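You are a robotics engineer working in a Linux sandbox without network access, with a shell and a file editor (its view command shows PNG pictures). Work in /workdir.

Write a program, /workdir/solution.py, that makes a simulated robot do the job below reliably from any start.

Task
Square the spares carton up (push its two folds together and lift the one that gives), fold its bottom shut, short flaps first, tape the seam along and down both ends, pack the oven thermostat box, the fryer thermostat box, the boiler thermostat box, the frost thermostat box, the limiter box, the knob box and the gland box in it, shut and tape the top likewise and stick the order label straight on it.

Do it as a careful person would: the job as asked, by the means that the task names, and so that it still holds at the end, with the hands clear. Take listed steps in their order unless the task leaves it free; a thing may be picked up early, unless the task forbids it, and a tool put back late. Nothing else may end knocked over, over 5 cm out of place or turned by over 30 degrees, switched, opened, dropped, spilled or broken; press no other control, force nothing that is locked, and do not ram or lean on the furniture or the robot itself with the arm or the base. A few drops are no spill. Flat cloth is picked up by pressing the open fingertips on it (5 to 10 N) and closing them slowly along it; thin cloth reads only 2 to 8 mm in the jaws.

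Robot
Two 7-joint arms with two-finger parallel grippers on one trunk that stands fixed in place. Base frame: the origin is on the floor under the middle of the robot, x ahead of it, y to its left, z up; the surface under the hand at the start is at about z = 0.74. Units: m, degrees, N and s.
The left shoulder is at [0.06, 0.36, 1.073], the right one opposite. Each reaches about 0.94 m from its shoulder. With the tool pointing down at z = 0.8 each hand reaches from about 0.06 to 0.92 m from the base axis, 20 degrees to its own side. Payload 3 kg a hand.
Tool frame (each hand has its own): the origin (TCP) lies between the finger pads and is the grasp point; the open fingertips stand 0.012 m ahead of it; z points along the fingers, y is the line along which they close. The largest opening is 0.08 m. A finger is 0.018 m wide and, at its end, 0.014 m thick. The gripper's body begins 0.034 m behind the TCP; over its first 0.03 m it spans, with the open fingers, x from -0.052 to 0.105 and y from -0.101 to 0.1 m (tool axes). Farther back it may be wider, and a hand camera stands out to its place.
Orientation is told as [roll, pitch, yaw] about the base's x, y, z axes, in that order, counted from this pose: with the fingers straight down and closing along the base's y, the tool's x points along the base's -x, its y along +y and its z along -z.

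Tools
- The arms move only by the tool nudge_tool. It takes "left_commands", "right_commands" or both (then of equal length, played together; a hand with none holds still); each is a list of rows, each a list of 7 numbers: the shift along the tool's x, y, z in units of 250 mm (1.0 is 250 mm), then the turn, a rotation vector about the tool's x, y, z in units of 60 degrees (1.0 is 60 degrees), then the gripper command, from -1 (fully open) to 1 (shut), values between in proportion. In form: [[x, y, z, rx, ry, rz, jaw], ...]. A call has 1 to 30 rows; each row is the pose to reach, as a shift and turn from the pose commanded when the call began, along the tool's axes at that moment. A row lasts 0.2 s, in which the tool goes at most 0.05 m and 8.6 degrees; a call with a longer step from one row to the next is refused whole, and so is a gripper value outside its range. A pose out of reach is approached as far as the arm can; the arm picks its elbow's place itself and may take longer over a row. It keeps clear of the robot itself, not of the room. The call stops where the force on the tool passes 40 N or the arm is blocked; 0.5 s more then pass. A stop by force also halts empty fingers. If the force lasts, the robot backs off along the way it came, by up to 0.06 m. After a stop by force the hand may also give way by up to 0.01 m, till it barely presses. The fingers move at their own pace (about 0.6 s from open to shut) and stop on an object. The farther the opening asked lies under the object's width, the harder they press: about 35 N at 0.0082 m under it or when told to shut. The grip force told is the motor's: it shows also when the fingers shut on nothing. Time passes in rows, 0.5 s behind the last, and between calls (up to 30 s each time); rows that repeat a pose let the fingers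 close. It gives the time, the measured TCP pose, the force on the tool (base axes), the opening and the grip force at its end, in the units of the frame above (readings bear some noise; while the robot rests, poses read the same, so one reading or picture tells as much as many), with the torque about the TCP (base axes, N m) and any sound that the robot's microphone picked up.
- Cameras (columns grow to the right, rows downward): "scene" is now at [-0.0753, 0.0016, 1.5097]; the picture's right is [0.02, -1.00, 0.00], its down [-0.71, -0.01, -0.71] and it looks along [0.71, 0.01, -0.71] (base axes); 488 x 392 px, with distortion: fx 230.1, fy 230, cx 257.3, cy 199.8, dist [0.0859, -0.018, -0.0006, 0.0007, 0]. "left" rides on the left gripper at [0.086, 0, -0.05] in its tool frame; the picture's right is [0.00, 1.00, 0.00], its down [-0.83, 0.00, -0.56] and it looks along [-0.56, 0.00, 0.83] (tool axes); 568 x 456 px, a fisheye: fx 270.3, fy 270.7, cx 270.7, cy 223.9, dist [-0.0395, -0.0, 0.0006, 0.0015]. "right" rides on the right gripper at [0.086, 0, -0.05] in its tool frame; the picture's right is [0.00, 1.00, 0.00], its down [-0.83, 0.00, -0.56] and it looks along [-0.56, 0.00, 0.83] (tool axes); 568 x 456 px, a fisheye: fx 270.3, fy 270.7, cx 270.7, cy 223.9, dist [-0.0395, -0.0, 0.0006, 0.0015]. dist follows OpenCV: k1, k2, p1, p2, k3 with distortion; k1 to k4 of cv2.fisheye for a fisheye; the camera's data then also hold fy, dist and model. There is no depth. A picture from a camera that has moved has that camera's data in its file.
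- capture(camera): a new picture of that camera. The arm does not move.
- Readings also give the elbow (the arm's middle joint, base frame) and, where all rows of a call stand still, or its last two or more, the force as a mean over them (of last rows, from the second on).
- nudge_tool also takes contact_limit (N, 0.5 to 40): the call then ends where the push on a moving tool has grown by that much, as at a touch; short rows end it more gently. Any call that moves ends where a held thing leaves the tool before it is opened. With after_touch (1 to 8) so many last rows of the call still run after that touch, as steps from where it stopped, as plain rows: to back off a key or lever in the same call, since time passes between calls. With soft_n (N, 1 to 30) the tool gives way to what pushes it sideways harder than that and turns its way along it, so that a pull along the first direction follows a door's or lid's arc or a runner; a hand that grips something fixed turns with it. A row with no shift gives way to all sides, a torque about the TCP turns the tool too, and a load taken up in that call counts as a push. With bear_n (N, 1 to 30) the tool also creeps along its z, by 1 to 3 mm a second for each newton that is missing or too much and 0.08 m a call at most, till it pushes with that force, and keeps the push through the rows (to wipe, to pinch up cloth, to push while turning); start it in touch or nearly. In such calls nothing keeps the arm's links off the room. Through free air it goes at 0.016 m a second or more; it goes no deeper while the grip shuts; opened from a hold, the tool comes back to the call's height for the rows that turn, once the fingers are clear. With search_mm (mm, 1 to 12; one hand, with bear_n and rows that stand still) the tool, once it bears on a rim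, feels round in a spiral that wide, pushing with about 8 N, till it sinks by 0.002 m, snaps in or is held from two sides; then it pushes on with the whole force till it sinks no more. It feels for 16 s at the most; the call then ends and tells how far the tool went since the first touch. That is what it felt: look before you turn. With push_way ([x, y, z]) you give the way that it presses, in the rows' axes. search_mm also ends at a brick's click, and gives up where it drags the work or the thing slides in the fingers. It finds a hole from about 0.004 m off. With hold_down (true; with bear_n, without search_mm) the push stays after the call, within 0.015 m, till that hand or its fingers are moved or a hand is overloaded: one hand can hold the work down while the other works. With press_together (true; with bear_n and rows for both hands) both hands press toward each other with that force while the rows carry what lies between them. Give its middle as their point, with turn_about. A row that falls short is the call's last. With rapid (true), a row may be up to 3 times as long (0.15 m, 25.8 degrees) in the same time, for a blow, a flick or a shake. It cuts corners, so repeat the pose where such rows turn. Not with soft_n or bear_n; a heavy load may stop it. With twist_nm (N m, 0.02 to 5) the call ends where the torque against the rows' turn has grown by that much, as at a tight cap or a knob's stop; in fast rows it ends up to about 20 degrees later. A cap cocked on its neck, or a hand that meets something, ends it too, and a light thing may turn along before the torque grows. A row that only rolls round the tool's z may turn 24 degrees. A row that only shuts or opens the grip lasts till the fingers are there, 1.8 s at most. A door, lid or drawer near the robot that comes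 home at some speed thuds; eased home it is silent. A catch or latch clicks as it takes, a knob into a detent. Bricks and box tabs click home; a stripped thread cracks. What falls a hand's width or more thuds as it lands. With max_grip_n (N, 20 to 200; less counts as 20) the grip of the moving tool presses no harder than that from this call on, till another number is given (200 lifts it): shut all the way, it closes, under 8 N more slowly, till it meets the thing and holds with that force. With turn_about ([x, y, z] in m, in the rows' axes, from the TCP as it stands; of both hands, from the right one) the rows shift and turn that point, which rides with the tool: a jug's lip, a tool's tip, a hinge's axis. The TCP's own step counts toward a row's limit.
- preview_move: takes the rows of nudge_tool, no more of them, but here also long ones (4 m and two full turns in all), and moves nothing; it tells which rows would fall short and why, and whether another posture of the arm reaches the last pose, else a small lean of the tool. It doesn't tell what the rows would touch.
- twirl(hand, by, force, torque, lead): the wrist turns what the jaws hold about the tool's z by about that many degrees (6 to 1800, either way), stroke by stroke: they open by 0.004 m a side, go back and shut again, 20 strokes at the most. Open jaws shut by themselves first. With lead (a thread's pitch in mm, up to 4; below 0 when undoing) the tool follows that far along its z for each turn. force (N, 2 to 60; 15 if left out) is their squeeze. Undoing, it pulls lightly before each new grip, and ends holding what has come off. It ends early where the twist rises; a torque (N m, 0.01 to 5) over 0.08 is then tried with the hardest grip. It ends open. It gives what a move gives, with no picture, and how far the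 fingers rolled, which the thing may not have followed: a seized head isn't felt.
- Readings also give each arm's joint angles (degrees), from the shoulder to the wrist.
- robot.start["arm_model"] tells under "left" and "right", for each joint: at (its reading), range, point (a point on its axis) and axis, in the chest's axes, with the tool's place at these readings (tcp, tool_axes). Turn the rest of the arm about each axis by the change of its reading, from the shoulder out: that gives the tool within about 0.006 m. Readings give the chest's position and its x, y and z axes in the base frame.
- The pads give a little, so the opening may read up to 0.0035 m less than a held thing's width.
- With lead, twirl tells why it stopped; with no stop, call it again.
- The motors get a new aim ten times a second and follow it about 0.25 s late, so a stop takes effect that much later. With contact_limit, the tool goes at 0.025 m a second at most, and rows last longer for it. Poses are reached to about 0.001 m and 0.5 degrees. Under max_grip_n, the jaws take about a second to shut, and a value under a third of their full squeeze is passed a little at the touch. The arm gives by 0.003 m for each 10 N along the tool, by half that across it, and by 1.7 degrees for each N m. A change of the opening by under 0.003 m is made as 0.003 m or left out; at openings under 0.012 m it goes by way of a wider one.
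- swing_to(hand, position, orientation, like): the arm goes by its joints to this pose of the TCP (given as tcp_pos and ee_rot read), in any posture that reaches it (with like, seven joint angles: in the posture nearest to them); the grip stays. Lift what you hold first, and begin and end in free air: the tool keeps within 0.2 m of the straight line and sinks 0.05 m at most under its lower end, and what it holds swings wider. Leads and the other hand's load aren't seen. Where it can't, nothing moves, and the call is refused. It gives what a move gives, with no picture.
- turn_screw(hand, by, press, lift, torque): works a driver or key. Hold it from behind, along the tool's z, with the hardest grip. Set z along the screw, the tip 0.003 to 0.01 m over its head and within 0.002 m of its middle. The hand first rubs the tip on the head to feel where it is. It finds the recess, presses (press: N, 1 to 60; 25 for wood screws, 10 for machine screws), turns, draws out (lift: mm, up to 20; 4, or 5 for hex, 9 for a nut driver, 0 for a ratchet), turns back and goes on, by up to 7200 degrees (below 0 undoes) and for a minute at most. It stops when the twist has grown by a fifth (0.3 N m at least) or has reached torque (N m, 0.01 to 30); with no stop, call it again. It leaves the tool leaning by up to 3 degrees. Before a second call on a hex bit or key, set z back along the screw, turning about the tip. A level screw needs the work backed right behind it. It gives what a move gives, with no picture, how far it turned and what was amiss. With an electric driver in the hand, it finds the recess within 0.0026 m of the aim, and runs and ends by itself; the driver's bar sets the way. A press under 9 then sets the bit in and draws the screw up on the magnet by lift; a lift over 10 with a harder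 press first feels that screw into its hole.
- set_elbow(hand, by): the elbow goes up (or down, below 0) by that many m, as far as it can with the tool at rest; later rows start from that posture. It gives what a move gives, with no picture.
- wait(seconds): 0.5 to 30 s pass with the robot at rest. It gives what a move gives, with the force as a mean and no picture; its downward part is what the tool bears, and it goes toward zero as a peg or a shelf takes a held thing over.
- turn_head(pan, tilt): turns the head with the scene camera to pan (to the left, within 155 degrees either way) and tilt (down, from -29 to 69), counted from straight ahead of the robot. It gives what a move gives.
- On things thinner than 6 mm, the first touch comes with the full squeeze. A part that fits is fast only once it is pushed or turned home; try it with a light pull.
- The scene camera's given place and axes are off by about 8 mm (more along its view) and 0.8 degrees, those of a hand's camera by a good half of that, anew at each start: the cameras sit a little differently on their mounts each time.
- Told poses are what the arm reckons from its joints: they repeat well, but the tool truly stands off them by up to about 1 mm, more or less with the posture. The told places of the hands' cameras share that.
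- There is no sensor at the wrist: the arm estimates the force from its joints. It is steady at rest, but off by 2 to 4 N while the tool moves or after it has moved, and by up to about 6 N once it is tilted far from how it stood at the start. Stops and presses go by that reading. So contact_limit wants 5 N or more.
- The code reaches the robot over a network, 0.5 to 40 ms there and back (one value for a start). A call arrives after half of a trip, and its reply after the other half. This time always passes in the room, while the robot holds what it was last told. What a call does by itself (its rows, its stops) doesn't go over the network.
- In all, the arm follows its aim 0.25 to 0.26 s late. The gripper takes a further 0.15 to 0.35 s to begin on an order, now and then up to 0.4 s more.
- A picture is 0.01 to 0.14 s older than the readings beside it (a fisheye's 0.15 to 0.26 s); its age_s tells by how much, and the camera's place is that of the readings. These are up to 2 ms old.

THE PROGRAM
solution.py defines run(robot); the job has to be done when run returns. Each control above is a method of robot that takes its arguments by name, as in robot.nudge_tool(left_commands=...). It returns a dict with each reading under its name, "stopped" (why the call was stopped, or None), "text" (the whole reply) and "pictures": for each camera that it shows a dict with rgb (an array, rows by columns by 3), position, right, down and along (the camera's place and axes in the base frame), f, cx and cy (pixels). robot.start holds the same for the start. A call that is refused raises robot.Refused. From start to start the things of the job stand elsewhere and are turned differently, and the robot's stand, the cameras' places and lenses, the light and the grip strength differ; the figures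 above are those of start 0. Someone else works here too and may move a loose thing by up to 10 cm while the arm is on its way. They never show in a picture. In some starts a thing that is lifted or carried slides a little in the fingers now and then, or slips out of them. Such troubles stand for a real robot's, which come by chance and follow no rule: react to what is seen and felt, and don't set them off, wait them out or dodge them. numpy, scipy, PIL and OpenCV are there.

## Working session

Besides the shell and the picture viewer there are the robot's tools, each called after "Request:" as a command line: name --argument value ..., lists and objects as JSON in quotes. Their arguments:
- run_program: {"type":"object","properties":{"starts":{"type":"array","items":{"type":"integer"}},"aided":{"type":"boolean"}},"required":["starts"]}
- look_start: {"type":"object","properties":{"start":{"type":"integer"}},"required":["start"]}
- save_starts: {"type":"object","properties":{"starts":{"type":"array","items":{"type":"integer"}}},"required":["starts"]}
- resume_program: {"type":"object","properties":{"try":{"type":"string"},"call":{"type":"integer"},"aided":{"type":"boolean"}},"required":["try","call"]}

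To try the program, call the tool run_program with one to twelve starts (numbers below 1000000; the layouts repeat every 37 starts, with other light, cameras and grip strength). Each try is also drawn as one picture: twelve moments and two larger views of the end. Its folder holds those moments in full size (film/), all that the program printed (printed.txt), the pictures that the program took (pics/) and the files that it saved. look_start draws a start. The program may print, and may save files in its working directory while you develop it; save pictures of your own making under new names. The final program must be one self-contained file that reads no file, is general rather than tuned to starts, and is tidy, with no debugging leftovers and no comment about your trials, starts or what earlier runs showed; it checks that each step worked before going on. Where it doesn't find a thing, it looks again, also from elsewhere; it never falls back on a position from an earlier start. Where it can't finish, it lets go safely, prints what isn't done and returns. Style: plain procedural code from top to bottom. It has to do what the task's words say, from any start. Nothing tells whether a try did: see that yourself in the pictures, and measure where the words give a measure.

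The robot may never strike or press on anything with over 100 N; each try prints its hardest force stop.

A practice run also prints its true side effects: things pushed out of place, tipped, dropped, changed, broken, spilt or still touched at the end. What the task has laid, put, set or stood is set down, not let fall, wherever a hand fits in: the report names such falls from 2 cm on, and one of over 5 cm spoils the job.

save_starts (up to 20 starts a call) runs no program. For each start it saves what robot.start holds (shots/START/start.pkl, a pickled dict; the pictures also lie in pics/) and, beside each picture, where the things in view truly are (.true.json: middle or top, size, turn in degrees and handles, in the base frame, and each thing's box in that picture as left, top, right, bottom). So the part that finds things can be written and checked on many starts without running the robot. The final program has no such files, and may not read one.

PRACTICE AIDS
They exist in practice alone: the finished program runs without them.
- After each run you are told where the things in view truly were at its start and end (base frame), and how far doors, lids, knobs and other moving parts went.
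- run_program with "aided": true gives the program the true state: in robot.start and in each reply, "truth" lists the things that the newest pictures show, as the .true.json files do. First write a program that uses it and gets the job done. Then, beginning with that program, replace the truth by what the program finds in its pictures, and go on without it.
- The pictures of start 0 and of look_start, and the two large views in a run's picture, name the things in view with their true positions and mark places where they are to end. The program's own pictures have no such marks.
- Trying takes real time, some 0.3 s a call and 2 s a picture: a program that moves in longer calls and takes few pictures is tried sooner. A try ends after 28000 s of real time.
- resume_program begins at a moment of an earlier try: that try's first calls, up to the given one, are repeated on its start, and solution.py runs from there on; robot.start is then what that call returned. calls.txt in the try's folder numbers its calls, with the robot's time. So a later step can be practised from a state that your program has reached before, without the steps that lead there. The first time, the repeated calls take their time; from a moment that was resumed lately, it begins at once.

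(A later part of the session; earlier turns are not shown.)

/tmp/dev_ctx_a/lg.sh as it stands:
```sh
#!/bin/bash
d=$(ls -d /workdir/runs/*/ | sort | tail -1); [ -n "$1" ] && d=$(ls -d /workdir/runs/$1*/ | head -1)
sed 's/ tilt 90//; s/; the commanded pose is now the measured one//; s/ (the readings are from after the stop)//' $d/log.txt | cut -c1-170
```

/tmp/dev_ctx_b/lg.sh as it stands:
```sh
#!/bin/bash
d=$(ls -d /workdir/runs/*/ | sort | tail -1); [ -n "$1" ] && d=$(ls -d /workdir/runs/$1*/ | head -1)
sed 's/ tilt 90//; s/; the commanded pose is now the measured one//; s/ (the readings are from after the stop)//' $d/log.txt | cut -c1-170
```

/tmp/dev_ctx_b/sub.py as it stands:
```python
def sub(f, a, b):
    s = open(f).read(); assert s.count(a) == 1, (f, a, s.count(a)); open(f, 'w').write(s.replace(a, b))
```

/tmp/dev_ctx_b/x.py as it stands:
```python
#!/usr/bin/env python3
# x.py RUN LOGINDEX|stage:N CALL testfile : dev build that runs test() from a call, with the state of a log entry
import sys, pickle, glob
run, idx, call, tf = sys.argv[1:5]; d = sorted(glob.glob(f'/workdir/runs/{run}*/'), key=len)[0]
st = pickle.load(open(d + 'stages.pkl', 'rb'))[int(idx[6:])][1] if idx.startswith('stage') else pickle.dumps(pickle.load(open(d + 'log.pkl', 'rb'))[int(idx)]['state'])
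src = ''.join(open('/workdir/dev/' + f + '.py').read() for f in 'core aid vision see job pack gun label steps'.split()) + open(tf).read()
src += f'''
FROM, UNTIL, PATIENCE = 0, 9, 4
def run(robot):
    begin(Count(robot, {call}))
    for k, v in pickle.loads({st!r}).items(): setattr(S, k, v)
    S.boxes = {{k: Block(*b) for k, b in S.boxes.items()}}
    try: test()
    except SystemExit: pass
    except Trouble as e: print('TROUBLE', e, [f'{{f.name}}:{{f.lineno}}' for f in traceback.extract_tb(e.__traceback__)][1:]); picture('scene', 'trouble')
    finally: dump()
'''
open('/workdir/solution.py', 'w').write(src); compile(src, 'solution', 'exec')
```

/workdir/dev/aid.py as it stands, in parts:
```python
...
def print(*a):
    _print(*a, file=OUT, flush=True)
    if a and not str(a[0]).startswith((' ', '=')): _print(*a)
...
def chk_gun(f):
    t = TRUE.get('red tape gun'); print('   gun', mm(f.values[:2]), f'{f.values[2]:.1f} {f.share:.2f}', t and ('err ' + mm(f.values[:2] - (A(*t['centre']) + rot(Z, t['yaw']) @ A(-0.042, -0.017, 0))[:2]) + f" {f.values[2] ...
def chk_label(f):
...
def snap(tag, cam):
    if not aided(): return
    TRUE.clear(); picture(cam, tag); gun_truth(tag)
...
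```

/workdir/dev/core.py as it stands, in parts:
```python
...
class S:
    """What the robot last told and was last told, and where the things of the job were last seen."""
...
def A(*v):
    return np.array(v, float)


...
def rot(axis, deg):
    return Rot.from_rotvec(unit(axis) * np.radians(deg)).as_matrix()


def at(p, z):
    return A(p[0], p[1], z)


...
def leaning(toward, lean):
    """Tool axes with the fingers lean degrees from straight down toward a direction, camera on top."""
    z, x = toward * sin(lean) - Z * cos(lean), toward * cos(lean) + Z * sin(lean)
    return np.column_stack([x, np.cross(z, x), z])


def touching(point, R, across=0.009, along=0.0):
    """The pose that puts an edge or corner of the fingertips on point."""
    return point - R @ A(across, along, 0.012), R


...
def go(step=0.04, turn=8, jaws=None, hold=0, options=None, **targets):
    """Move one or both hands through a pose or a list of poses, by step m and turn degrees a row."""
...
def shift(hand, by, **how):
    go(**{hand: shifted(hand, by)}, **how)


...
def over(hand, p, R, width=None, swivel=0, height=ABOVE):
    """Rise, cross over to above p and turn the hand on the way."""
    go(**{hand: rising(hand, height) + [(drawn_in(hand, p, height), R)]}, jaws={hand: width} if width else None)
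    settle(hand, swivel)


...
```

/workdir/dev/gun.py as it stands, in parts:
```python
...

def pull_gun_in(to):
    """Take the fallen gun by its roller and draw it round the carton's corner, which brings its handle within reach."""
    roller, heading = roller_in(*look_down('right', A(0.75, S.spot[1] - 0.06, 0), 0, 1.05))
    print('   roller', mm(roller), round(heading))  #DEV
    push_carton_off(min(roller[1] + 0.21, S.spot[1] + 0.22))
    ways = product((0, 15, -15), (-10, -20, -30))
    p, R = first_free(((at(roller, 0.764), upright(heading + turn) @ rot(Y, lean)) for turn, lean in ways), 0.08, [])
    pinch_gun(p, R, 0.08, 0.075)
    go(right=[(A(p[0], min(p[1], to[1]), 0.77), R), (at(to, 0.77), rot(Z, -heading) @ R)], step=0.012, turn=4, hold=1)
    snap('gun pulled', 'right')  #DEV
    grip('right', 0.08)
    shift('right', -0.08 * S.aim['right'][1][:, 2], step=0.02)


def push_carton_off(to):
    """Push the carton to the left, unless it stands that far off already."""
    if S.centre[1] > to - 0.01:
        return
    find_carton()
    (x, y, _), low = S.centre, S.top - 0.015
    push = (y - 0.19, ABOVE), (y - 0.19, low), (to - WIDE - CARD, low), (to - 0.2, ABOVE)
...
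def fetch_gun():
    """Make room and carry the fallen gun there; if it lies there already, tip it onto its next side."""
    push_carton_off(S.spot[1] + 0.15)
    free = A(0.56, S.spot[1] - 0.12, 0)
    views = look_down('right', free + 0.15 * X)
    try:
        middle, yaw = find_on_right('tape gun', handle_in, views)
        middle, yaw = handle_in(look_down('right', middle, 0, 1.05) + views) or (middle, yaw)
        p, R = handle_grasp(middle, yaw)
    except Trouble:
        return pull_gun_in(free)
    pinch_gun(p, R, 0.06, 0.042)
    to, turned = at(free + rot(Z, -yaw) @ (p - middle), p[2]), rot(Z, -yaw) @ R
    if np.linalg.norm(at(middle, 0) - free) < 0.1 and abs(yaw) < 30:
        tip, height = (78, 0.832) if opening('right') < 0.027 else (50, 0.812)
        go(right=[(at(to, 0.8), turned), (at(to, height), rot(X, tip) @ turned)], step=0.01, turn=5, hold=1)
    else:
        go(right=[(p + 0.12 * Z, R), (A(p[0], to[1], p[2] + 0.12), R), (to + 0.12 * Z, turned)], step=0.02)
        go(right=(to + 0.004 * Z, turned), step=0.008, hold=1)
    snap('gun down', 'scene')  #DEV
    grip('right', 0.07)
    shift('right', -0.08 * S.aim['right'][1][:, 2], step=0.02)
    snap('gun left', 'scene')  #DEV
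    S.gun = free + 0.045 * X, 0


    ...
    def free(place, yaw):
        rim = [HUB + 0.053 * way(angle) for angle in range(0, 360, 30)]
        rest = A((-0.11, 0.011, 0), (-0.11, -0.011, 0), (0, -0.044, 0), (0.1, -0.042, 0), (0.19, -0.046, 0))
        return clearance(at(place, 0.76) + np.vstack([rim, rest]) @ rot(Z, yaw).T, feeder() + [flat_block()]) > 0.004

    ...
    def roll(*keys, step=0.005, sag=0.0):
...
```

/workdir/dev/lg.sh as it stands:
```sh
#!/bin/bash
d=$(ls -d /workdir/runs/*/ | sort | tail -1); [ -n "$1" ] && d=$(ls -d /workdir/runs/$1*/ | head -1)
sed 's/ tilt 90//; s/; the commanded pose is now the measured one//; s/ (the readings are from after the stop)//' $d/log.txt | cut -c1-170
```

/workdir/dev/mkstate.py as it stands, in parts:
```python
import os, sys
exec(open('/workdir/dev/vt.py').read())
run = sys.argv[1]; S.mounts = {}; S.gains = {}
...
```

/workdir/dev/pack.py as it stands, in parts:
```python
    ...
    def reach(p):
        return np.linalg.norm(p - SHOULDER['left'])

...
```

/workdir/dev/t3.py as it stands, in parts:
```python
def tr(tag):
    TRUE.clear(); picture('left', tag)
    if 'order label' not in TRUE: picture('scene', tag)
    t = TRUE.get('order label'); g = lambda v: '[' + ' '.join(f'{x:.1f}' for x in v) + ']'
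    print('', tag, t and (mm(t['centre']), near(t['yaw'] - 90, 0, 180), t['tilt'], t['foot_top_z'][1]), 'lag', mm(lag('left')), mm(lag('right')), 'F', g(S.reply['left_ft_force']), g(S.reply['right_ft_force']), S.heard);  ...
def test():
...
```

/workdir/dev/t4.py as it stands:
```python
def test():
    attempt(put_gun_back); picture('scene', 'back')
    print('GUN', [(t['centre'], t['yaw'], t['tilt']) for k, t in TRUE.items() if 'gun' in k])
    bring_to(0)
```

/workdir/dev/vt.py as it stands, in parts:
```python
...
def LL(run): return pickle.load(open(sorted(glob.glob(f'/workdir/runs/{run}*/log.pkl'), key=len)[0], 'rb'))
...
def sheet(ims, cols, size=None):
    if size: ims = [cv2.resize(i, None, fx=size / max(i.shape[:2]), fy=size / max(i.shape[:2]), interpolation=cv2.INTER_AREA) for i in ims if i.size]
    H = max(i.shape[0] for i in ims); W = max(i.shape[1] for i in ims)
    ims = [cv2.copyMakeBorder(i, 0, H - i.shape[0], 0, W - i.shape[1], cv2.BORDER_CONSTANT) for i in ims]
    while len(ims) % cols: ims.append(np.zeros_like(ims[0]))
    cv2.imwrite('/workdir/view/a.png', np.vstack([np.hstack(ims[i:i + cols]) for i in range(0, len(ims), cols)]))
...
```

```bash
cd /workdir/dev; cat > t_v.py <<'E'
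import sys
exec(open('/workdir/dev/vt.py').read())
L = LL(sys.argv[1]); ims = []
for i, e in enumerate(L):
    g = [(t['centre'], t['yaw'], t['tilt'], t['foot_top_z']) for t in e['truth'] if t['name'] == 'red tape gun']
    print(i, e['cam'], e['tag'], e['call'], g)
for k in map(int, sys.argv[2:]):
    i = L[k]['pic']['rgb'][..., ::-1].copy(); i = np.clip(255 * (i / 255.0) ** 0.75, 0, 255).astype(np.uint8); cv2.putText(i, str(k), (3, 22), 0, 0.8, (0, 255, 255), 2); ims.append(i)
if ims: sheet(ims, 3, 480)
E
python3 t_v.py 147_start458
```

```text
0 right find_gun 459 []
1 right find_on_right 462 []
2 right find_on_right 466 []
3 right find_on_right 469 []
4 right fetch_gun 472 []
5 right find_on_right 475 []
6 right fetch_gun 478 []
7 right pull_gun_in 481 []
8 left find_carton 484 []
9 right find_carton 484 []
10 scene turned 487 [([0.954, -0.029, 0.822], 175.0, 90, [0.685, 0.959])]
11 scene gun pinched 492 [([0.954, -0.029, 0.822], 175.0, 90, [0.685, 0.959])]
12 right gun pulled 495 [([0.703, -0.138, 0.824], 175.0, 97, [0.686, 0.962])]
13 right find_gun 501 [([0.791, -0.113, 0.789], -175.0, 90, [0.676, 0.903])]
14 right find_on_right 504 []
15 right find_on_right 507 [([0.791, -0.113, 0.789], -175.0, 90, [0.676, 0.903])]
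16 right find_on_right 510 []
17 right fetch_gun 513 [([0.791, -0.113, 0.789], -175.0, 90, [0.676, 0.903])]
18 right fetch_gun 516 [([0.791, -0.113, 0.789], -175.0, 90, [0.676, 0.903])]
19 right pull_gun_in 519 [([0.791, -0.113, 0.789], -175.0, 90, [0.676, 0.903])]
20 scene trouble 523 [([0.799, -0.115, 0.789], 180.0, 90, [0.676, 0.903])]
21 right find_gun 531 [([0.799, -0.115, 0.789], 180.0, 90, [0.676, 0.903])]
22 right find_on_right 534 []
23 right find_on_right 537 [([0.799, -0.115, 0.789], 180.0, 90, [0.676, 0.903])]
24 right find_on_right 540 []
25 right fetch_gun 543 [([0.799, -0.115, 0.789], 180.0, 90, [0.676, 0.903])]
26 right fetch_gun 546 [([0.799, -0.115, 0.789], 180.0, 90, [0.676, 0.903])]
27 right pull_gun_in 549 [([0.799, -0.115, 0.789], 180.0, 90, [0.676, 0.903])]
28 scene trouble 553 [([0.772, -0.112, 0.819], 175.0, 90, [0.692, 0.946])]
29 right find_gun 560 [([0.776, -0.113, 0.817], 175.0, 90, [0.694, 0.94])]
30 right find_on_right 564 [([0.776, -0.113, 0.817], 175.0, 90, [0.694, 0.94])]
31 right find_on_right 567 [([0.776, -0.113, 0.817], 175.0, 90, [0.694, 0.94])]
32 right find_on_right 570 []
33 right fetch_gun 573 [([0.776, -0.113, 0.817], 175.0, 90, [0.694, 0.94])]
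34 right fetch_gun 576 [([0.776, -0.113, 0.817], 175.0, 90, [0.694, 0.94])]
35 scene gun pinched 582 [([0.843, -0.118, 0.791], 174.0, 90, [0.682, 0.9])]
36 scene trouble 583 [([0.843, -0.118, 0.791], 174.0, 90, [0.682, 0.9])]
37 scene trouble 588 [([0.843, -0.118, 0.791], 174.0, 90, [0.682, 0.9])]
```

```bash
cd /workdir/dev; python3 t_v.py 147_start458 7 12 13 18 19 34 > /dev/null
```

```text
(no output)
```

View /workdir/view/a.png

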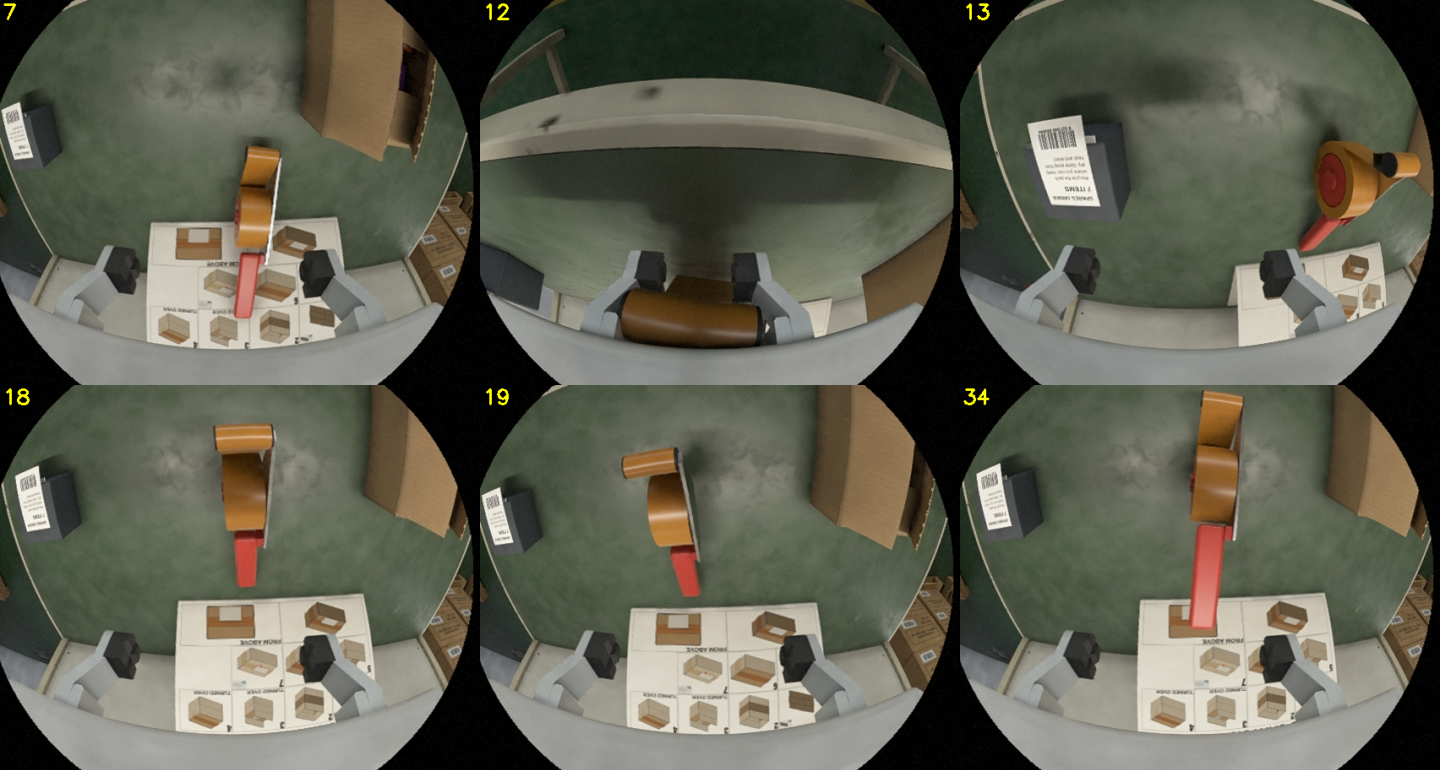

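```bash
cd /workdir/dev; PYTHONPATH=. python3 - <<'E'
from sub import sub
sub('gun.py', '''def pull_gun_in(to):
    """Take the fallen gun by its roller and draw it round the carton's corner, which brings its handle within reach."""
''', '''def pull_gun_in(y):
    """Draw the fallen gun round the carton's corner by its roller, and push it onto its side if it stands on its roll."""
''')
sub('gun.py', '''    go(right=[(A(p[0], min(p[1], to[1]), 0.77), R), (at(to, 0.77), rot(Z, -heading) @ R)], step=0.012, turn=4, hold=1)
''', '''    go(right=[(A(p[0], min(p[1], y), 0.77), R), (A(0.52, y, 0.77), rot(Z, -heading) @ R)], step=0.012, turn=4, hold=1)
''')
sub('gun.py', '''    shift('right', -0.08 * S.aim['right'][1][:, 2], step=0.02)


def push_carton_off''', '''    shift('right', -0.08 * S.aim['right'][1][:, 2], step=0.02)
    sweep = [touching(A(0.7, y + aside, 0.82), leaning(Y, 45), -0.009) for aside in (-0.08, 0.06)]
    over('right', *sweep[0], 0.03)
    snap('gun stands', 'scene')  #DEV
    go(right=sweep, step=0.012)
    snap('gun swept', 'scene')  #DEV


def push_carton_off''')
sub('gun.py', "        return pull_gun_in(free)\n", "        return pull_gun_in(free[1])\n")
E
./x.py 146_start458 0 456 t4.py
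```

```text
(no output)
```

Request:
resume_program --try "146_start458" --call 456 --aided true

```text
start 458: the program ran to its end; ended at 1105 s after 132 calls; force stops 0; side effects: none; picture: runs/148_start458/film.png
truly, at the start (base frame, m): spares carton middle [0.685, 0.07, 0.742], turned -90.0 degrees; oven thermostat box middle [0.564, 0.254, 0.76], turned 146.0 degrees; spares carton inside top [0.64, 0.07, 0.828], turned -90.0 degrees; fryer thermostat box middle [0.869, 0.447, 0.76], turned 91.0 degrees; boiler thermostat box middle [0.886, 0.128, 0.76], turned 83.0 degrees; frost thermostat box middle [0.685, 0.262, 0.76], turned -78.0 degrees; limiter box middle [0.577, 0.44, 0.758], turned -25.0 degrees; knob box middle [0.729, 0.347, 0.761], turned 171.0 degrees; gland box middle [0.846, 0.286, 0.755], turned 10.0 degrees; order label middle [0.725, -0.485, 0.815], turned -90.0 degrees; spares carton left bottom flap middle [0.595, 0.105, 0.749], turned to 0.0 degrees (shut 90.0, open 0.0); spares carton back bottom flap middle [0.591, -0.1, 0.752], turned to 0.0 degrees (shut 90.0, open 0.0); spares carton front bottom flap middle [0.591, 0.07, 0.742], turned to 0.0 degrees (shut 90.0, open 0.0); spares carton right bottom flap middle [0.595, -0.135, 0.745], turned to -0.0 degrees (shut 90.0, open 0.0); spares carton left wall middle [0.685, 0.105, 0.749], turned to 2.0 degrees (shut 90.0, open 0.0); spares carton back wall middle [0.685, -0.1, 0.752], turned to 178.0 degrees (shut 90.0, open 0.0)
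truly, at the end (base frame, m): spares carton middle [0.636, 0.077, 0.792], turned 0.0 degrees; knob box middle [0.652, -0.041, 0.807], turned 180.0 degrees; gland box middle [0.653, 0.022, 0.801], turned -180.0 degrees; order label middle [0.725, -0.485, 0.815], turned -90.0 degrees; red tape gun middle [0.702, -0.325, 0.769], turned 0.0 degrees; label feeder middle [0.751, -0.485, 0.777], turned -90.0 degrees; spares carton back top flap middle [0.636, -0.072, 0.879], turned to 34.7 degrees (shut 90.0, open 0.0); spares carton front top flap middle [0.636, 0.048, 0.875], turned to 42.2 degrees (shut 90.0, open 0.0); spares carton back wall middle [0.636, -0.097, 0.792], turned to 90.0 degrees (shut 90.0, open 0.0); spares carton left top flap middle [0.557, -0.01, 0.842], turned to 86.5 degrees (shut 90.0, open 0.0); spares carton right top flap middle [0.715, -0.01, 0.842], turned to 86.7 degrees (shut 90.0, open 0.0); spares carton left wall middle [0.514, -0.011, 0.792], turned to 90.0 degrees (shut 90.0, open 0.0); spares carton right wall middle [0.758, -0.01, 0.792], turned to 90.0 degrees (shut 90.0, open 0.0)
truly, parts that move: spares carton left bottom flap turns from 90 (shut) to 0 (open) degrees: 0 at the start, 0 to 0 on the way, 0 at the end; spares carton back bottom flap turns from 90 (shut) to 0 (open) degrees: 0 at the start, 0 to 90 on the way, 90 at the end; spares carton front bottom flap turns from 90 (shut) to 0 (open) degrees: 0 at the start, 0 to 0 on the way, 0 at the end; spares carton right bottom flap turns from 90 (shut) to 0 (open) degrees: -0 at the start, -0 to -0 on the way, -0 at the end; spares carton left wall turns from 90 (shut) to 0 (open) degrees: 2 at the start, 2 to 90.1 on the way, 90 at the end; spares carton back wall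 turns from 90 (shut) to 0 (open) degrees: 178 at the start, 89.9 to 178 on the way, 90 at the end; spares carton front top flap turns from 90 (shut) to 0 (open) degrees: 42.4 at the start, 42.2 to 42.4 on the way, 42.2 at the end; spares carton right top flap turns from 90 (shut) to 0 (open) degrees: 86.8 at the start, 86.7 to 86.8 on the way, 86.7 at the end
GUN [([0.702, -0.325, 0.769], 0.0, 0)]
```

```bash
cd /workdir/dev; r=$(ls /workdir/runs | tail -1); ./lg.sh $r | cut -c1-200; python3 t_v.py $r | grep -v "\[\]$"
```

```text
   settle right False [1 -0 -1]
   handle ('[913 -51 772]', array([  5.,   2., -10.]), array([0.52, 0.17], dtype=float32)) 0.51
   handle ('[950 -38 777]', array([23., 16.,  0.]), array([0.44, 0.25], dtype=float32)) 1.0
   handle ('[933 -49 770]', array([183.,   0., -13.]), array([0.26, 0.48], dtype=float32)) 0.57
   roller [814 -14 775] -4
   carton [-5 147] -0.0 sk-1 0.93 err [0 0] -0.0
   turned F [-1 0 -4] [2 -2 -4] lag [-0 0 -0] [0 -0 0] th=90  [630 281 792] 0.0
   grasp [814 -14 764] [ -1. -20.   0.] -4
   pinched 0.0325
   gun pinched [-142 -7 -56] 175.0 90 0.0325
   gun pulled [-143 -8 -49] 176.0 93 0.0322
   settle right (array([ 125.,  -50., -109.,  106.,   -2.,   48.,   96.]), array([  3.,  23.,   0., 102.,  52.,  64.,  65.])) [0 -1 0]
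   gun stands [-156 49 161] 177.0 90 0.0304
   gun swept [-28 57 47] 155.0 90 0.0304
   handle ('[834 -78 772]', array([-28.,  18.,   3.]), array([0.13, 0.7 ], dtype=float32)) 0.88
   handle ('[830 -78 782]', array([152., -20.,   4.]), array([0.69, 0.15], dtype=float32)) 0.87
   grasp [830 -78 782] [ 13. -18.   0.] 150
   pinched 0.0392
   gun pinched [-66 3 -46] 157.0 91 0.0392
   gun down [-69 -0 -45] 7.0 110 0.0339
   gun left [-100 -22 40] -4.0 90 0.07
   handle ('[553 -146 779]', array([-6., -4.,  7.]), array([0.45, 0.  ], dtype=float32)) 0.91
   handle ('[556 -149 773]', array([ -6., -25.,  11.]), array([0.47, 0.02], dtype=float32)) 0.91
   grasp [586 -152 773] [ -2. -19.   0.] -6
   pinched 0.035
   gun pinched [-54 4 -17] -2.0 90 0.035
   gun down [-56 -0 3] -2.0 40 0.0339
   gun left [-68 -58 73] -11.0 0 0.07
   settle right (array([-36.,  42.,  68., 105., -43.,  64.,  48.]), array([ 21.,  20.,   0., 107.,  -0.,  53.,  21.])) [-0 1 -0]
   gun [588 -178] -11.0 1.00 err [0 -0] 0.0
GUN [([0.702, -0.325, 0.769], 0.0, 0)]
   carton [-5 205] 0.1 sk-0 0.95 err [-0 1] 0.1
   carton [0 0] -0.4 sk-0 1.00 err [-1 0] -0.4
0 right find_gun 459 [([0.954, -0.029, 0.822], 175.0, 90, [0.685, 0.959])]
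4 right fetch_gun 472 [([0.954, -0.029, 0.822], 175.0, 90, [0.685, 0.959])]
6 right fetch_gun 478 [([0.954, -0.029, 0.822], 175.0, 90, [0.685, 0.959])]
7 right pull_gun_in 481 [([0.954, -0.029, 0.822], 175.0, 90, [0.685, 0.959])]
10 scene turned 487 [([0.954, -0.029, 0.822], 175.0, 90, [0.685, 0.959])]
11 scene gun pinched 492 [([0.954, -0.029, 0.822], 175.0, 90, [0.685, 0.959])]
12 right gun pulled 495 [([0.662, -0.139, 0.822], 176.0, 93, [0.687, 0.957])]
13 scene gun stands 500 [([0.749, -0.136, 0.789], 177.0, 90, [0.676, 0.903])]
14 scene gun swept 502 [([0.757, -0.042, 0.789], 155.0, 90, [0.676, 0.903])]
15 right find_gun 505 [([0.757, -0.043, 0.789], 155.0, 90, [0.676, 0.903])]
16 right find_on_right 508 [([0.757, -0.043, 0.789], 155.0, 90, [0.676, 0.903])]
17 right find_on_right 511 [([0.757, -0.043, 0.789], 155.0, 90, [0.676, 0.903])]
18 right find_on_right 514 [([0.757, -0.043, 0.789], 155.0, 90, [0.676, 0.903])]
19 right fetch_gun 517 [([0.757, -0.043, 0.789], 155.0, 90, [0.676, 0.903])]
20 right fetch_gun 520 [([0.757, -0.043, 0.789], 155.0, 90, [0.676, 0.903])]
21 scene gun pinched 526 [([0.757, -0.043, 0.79], 157.0, 91, [0.676, 0.904])]
22 scene gun down 530 [([0.642, -0.129, 0.794], 7.0, 110, [0.675, 0.913])]
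23 scene gun left 533 [([0.641, -0.152, 0.789], -4.0, 90, [0.675, 0.903])]
24 right find_gun 536 [([0.641, -0.152, 0.789], -4.0, 90, [0.675, 0.903])]
25 right find_on_right 539 [([0.641, -0.152, 0.789], -4.0, 90, [0.675, 0.903])]
26 right find_on_right 542 [([0.641, -0.152, 0.789], -4.0, 90, [0.675, 0.903])]
28 right fetch_gun 548 [([0.641, -0.152, 0.789], -4.0, 90, [0.675, 0.903])]
29 right fetch_gun 551 [([0.641, -0.152, 0.789], -4.0, 90, [0.675, 0.903])]
30 scene gun pinched 556 [([0.641, -0.154, 0.789], -2.0, 90, [0.675, 0.903])]
31 scene gun down 558 [([0.646, -0.127, 0.81], -2.0, 40, [0.745, 0.875])]
32 scene gun left 561 [([0.632, -0.169, 0.769], -11.0, 0, [0.74, 0.798])]
33 right find_gun 565 [([0.632, -0.169, 0.769], -11.0, 0, [0.74, 0.798])]
34 scene back 574 [([0.702, -0.325, 0.769], 0.0, 0, [0.74, 0.798])]
35 left find_carton 577 [([0.702, -0.325, 0.769], 0.0, 0, [0.74, 0.798])]
36 right find_carton 577 [([0.702, -0.325, 0.769], 0.0, 0, [0.74, 0.798])]
37 left find_carton 588 [([0.702, -0.325, 0.769], 0.0, 0, [0.74, 0.798])]
38 right find_carton 588 [([0.702, -0.325, 0.769], 0.0, 0, [0.74, 0.798])]
```

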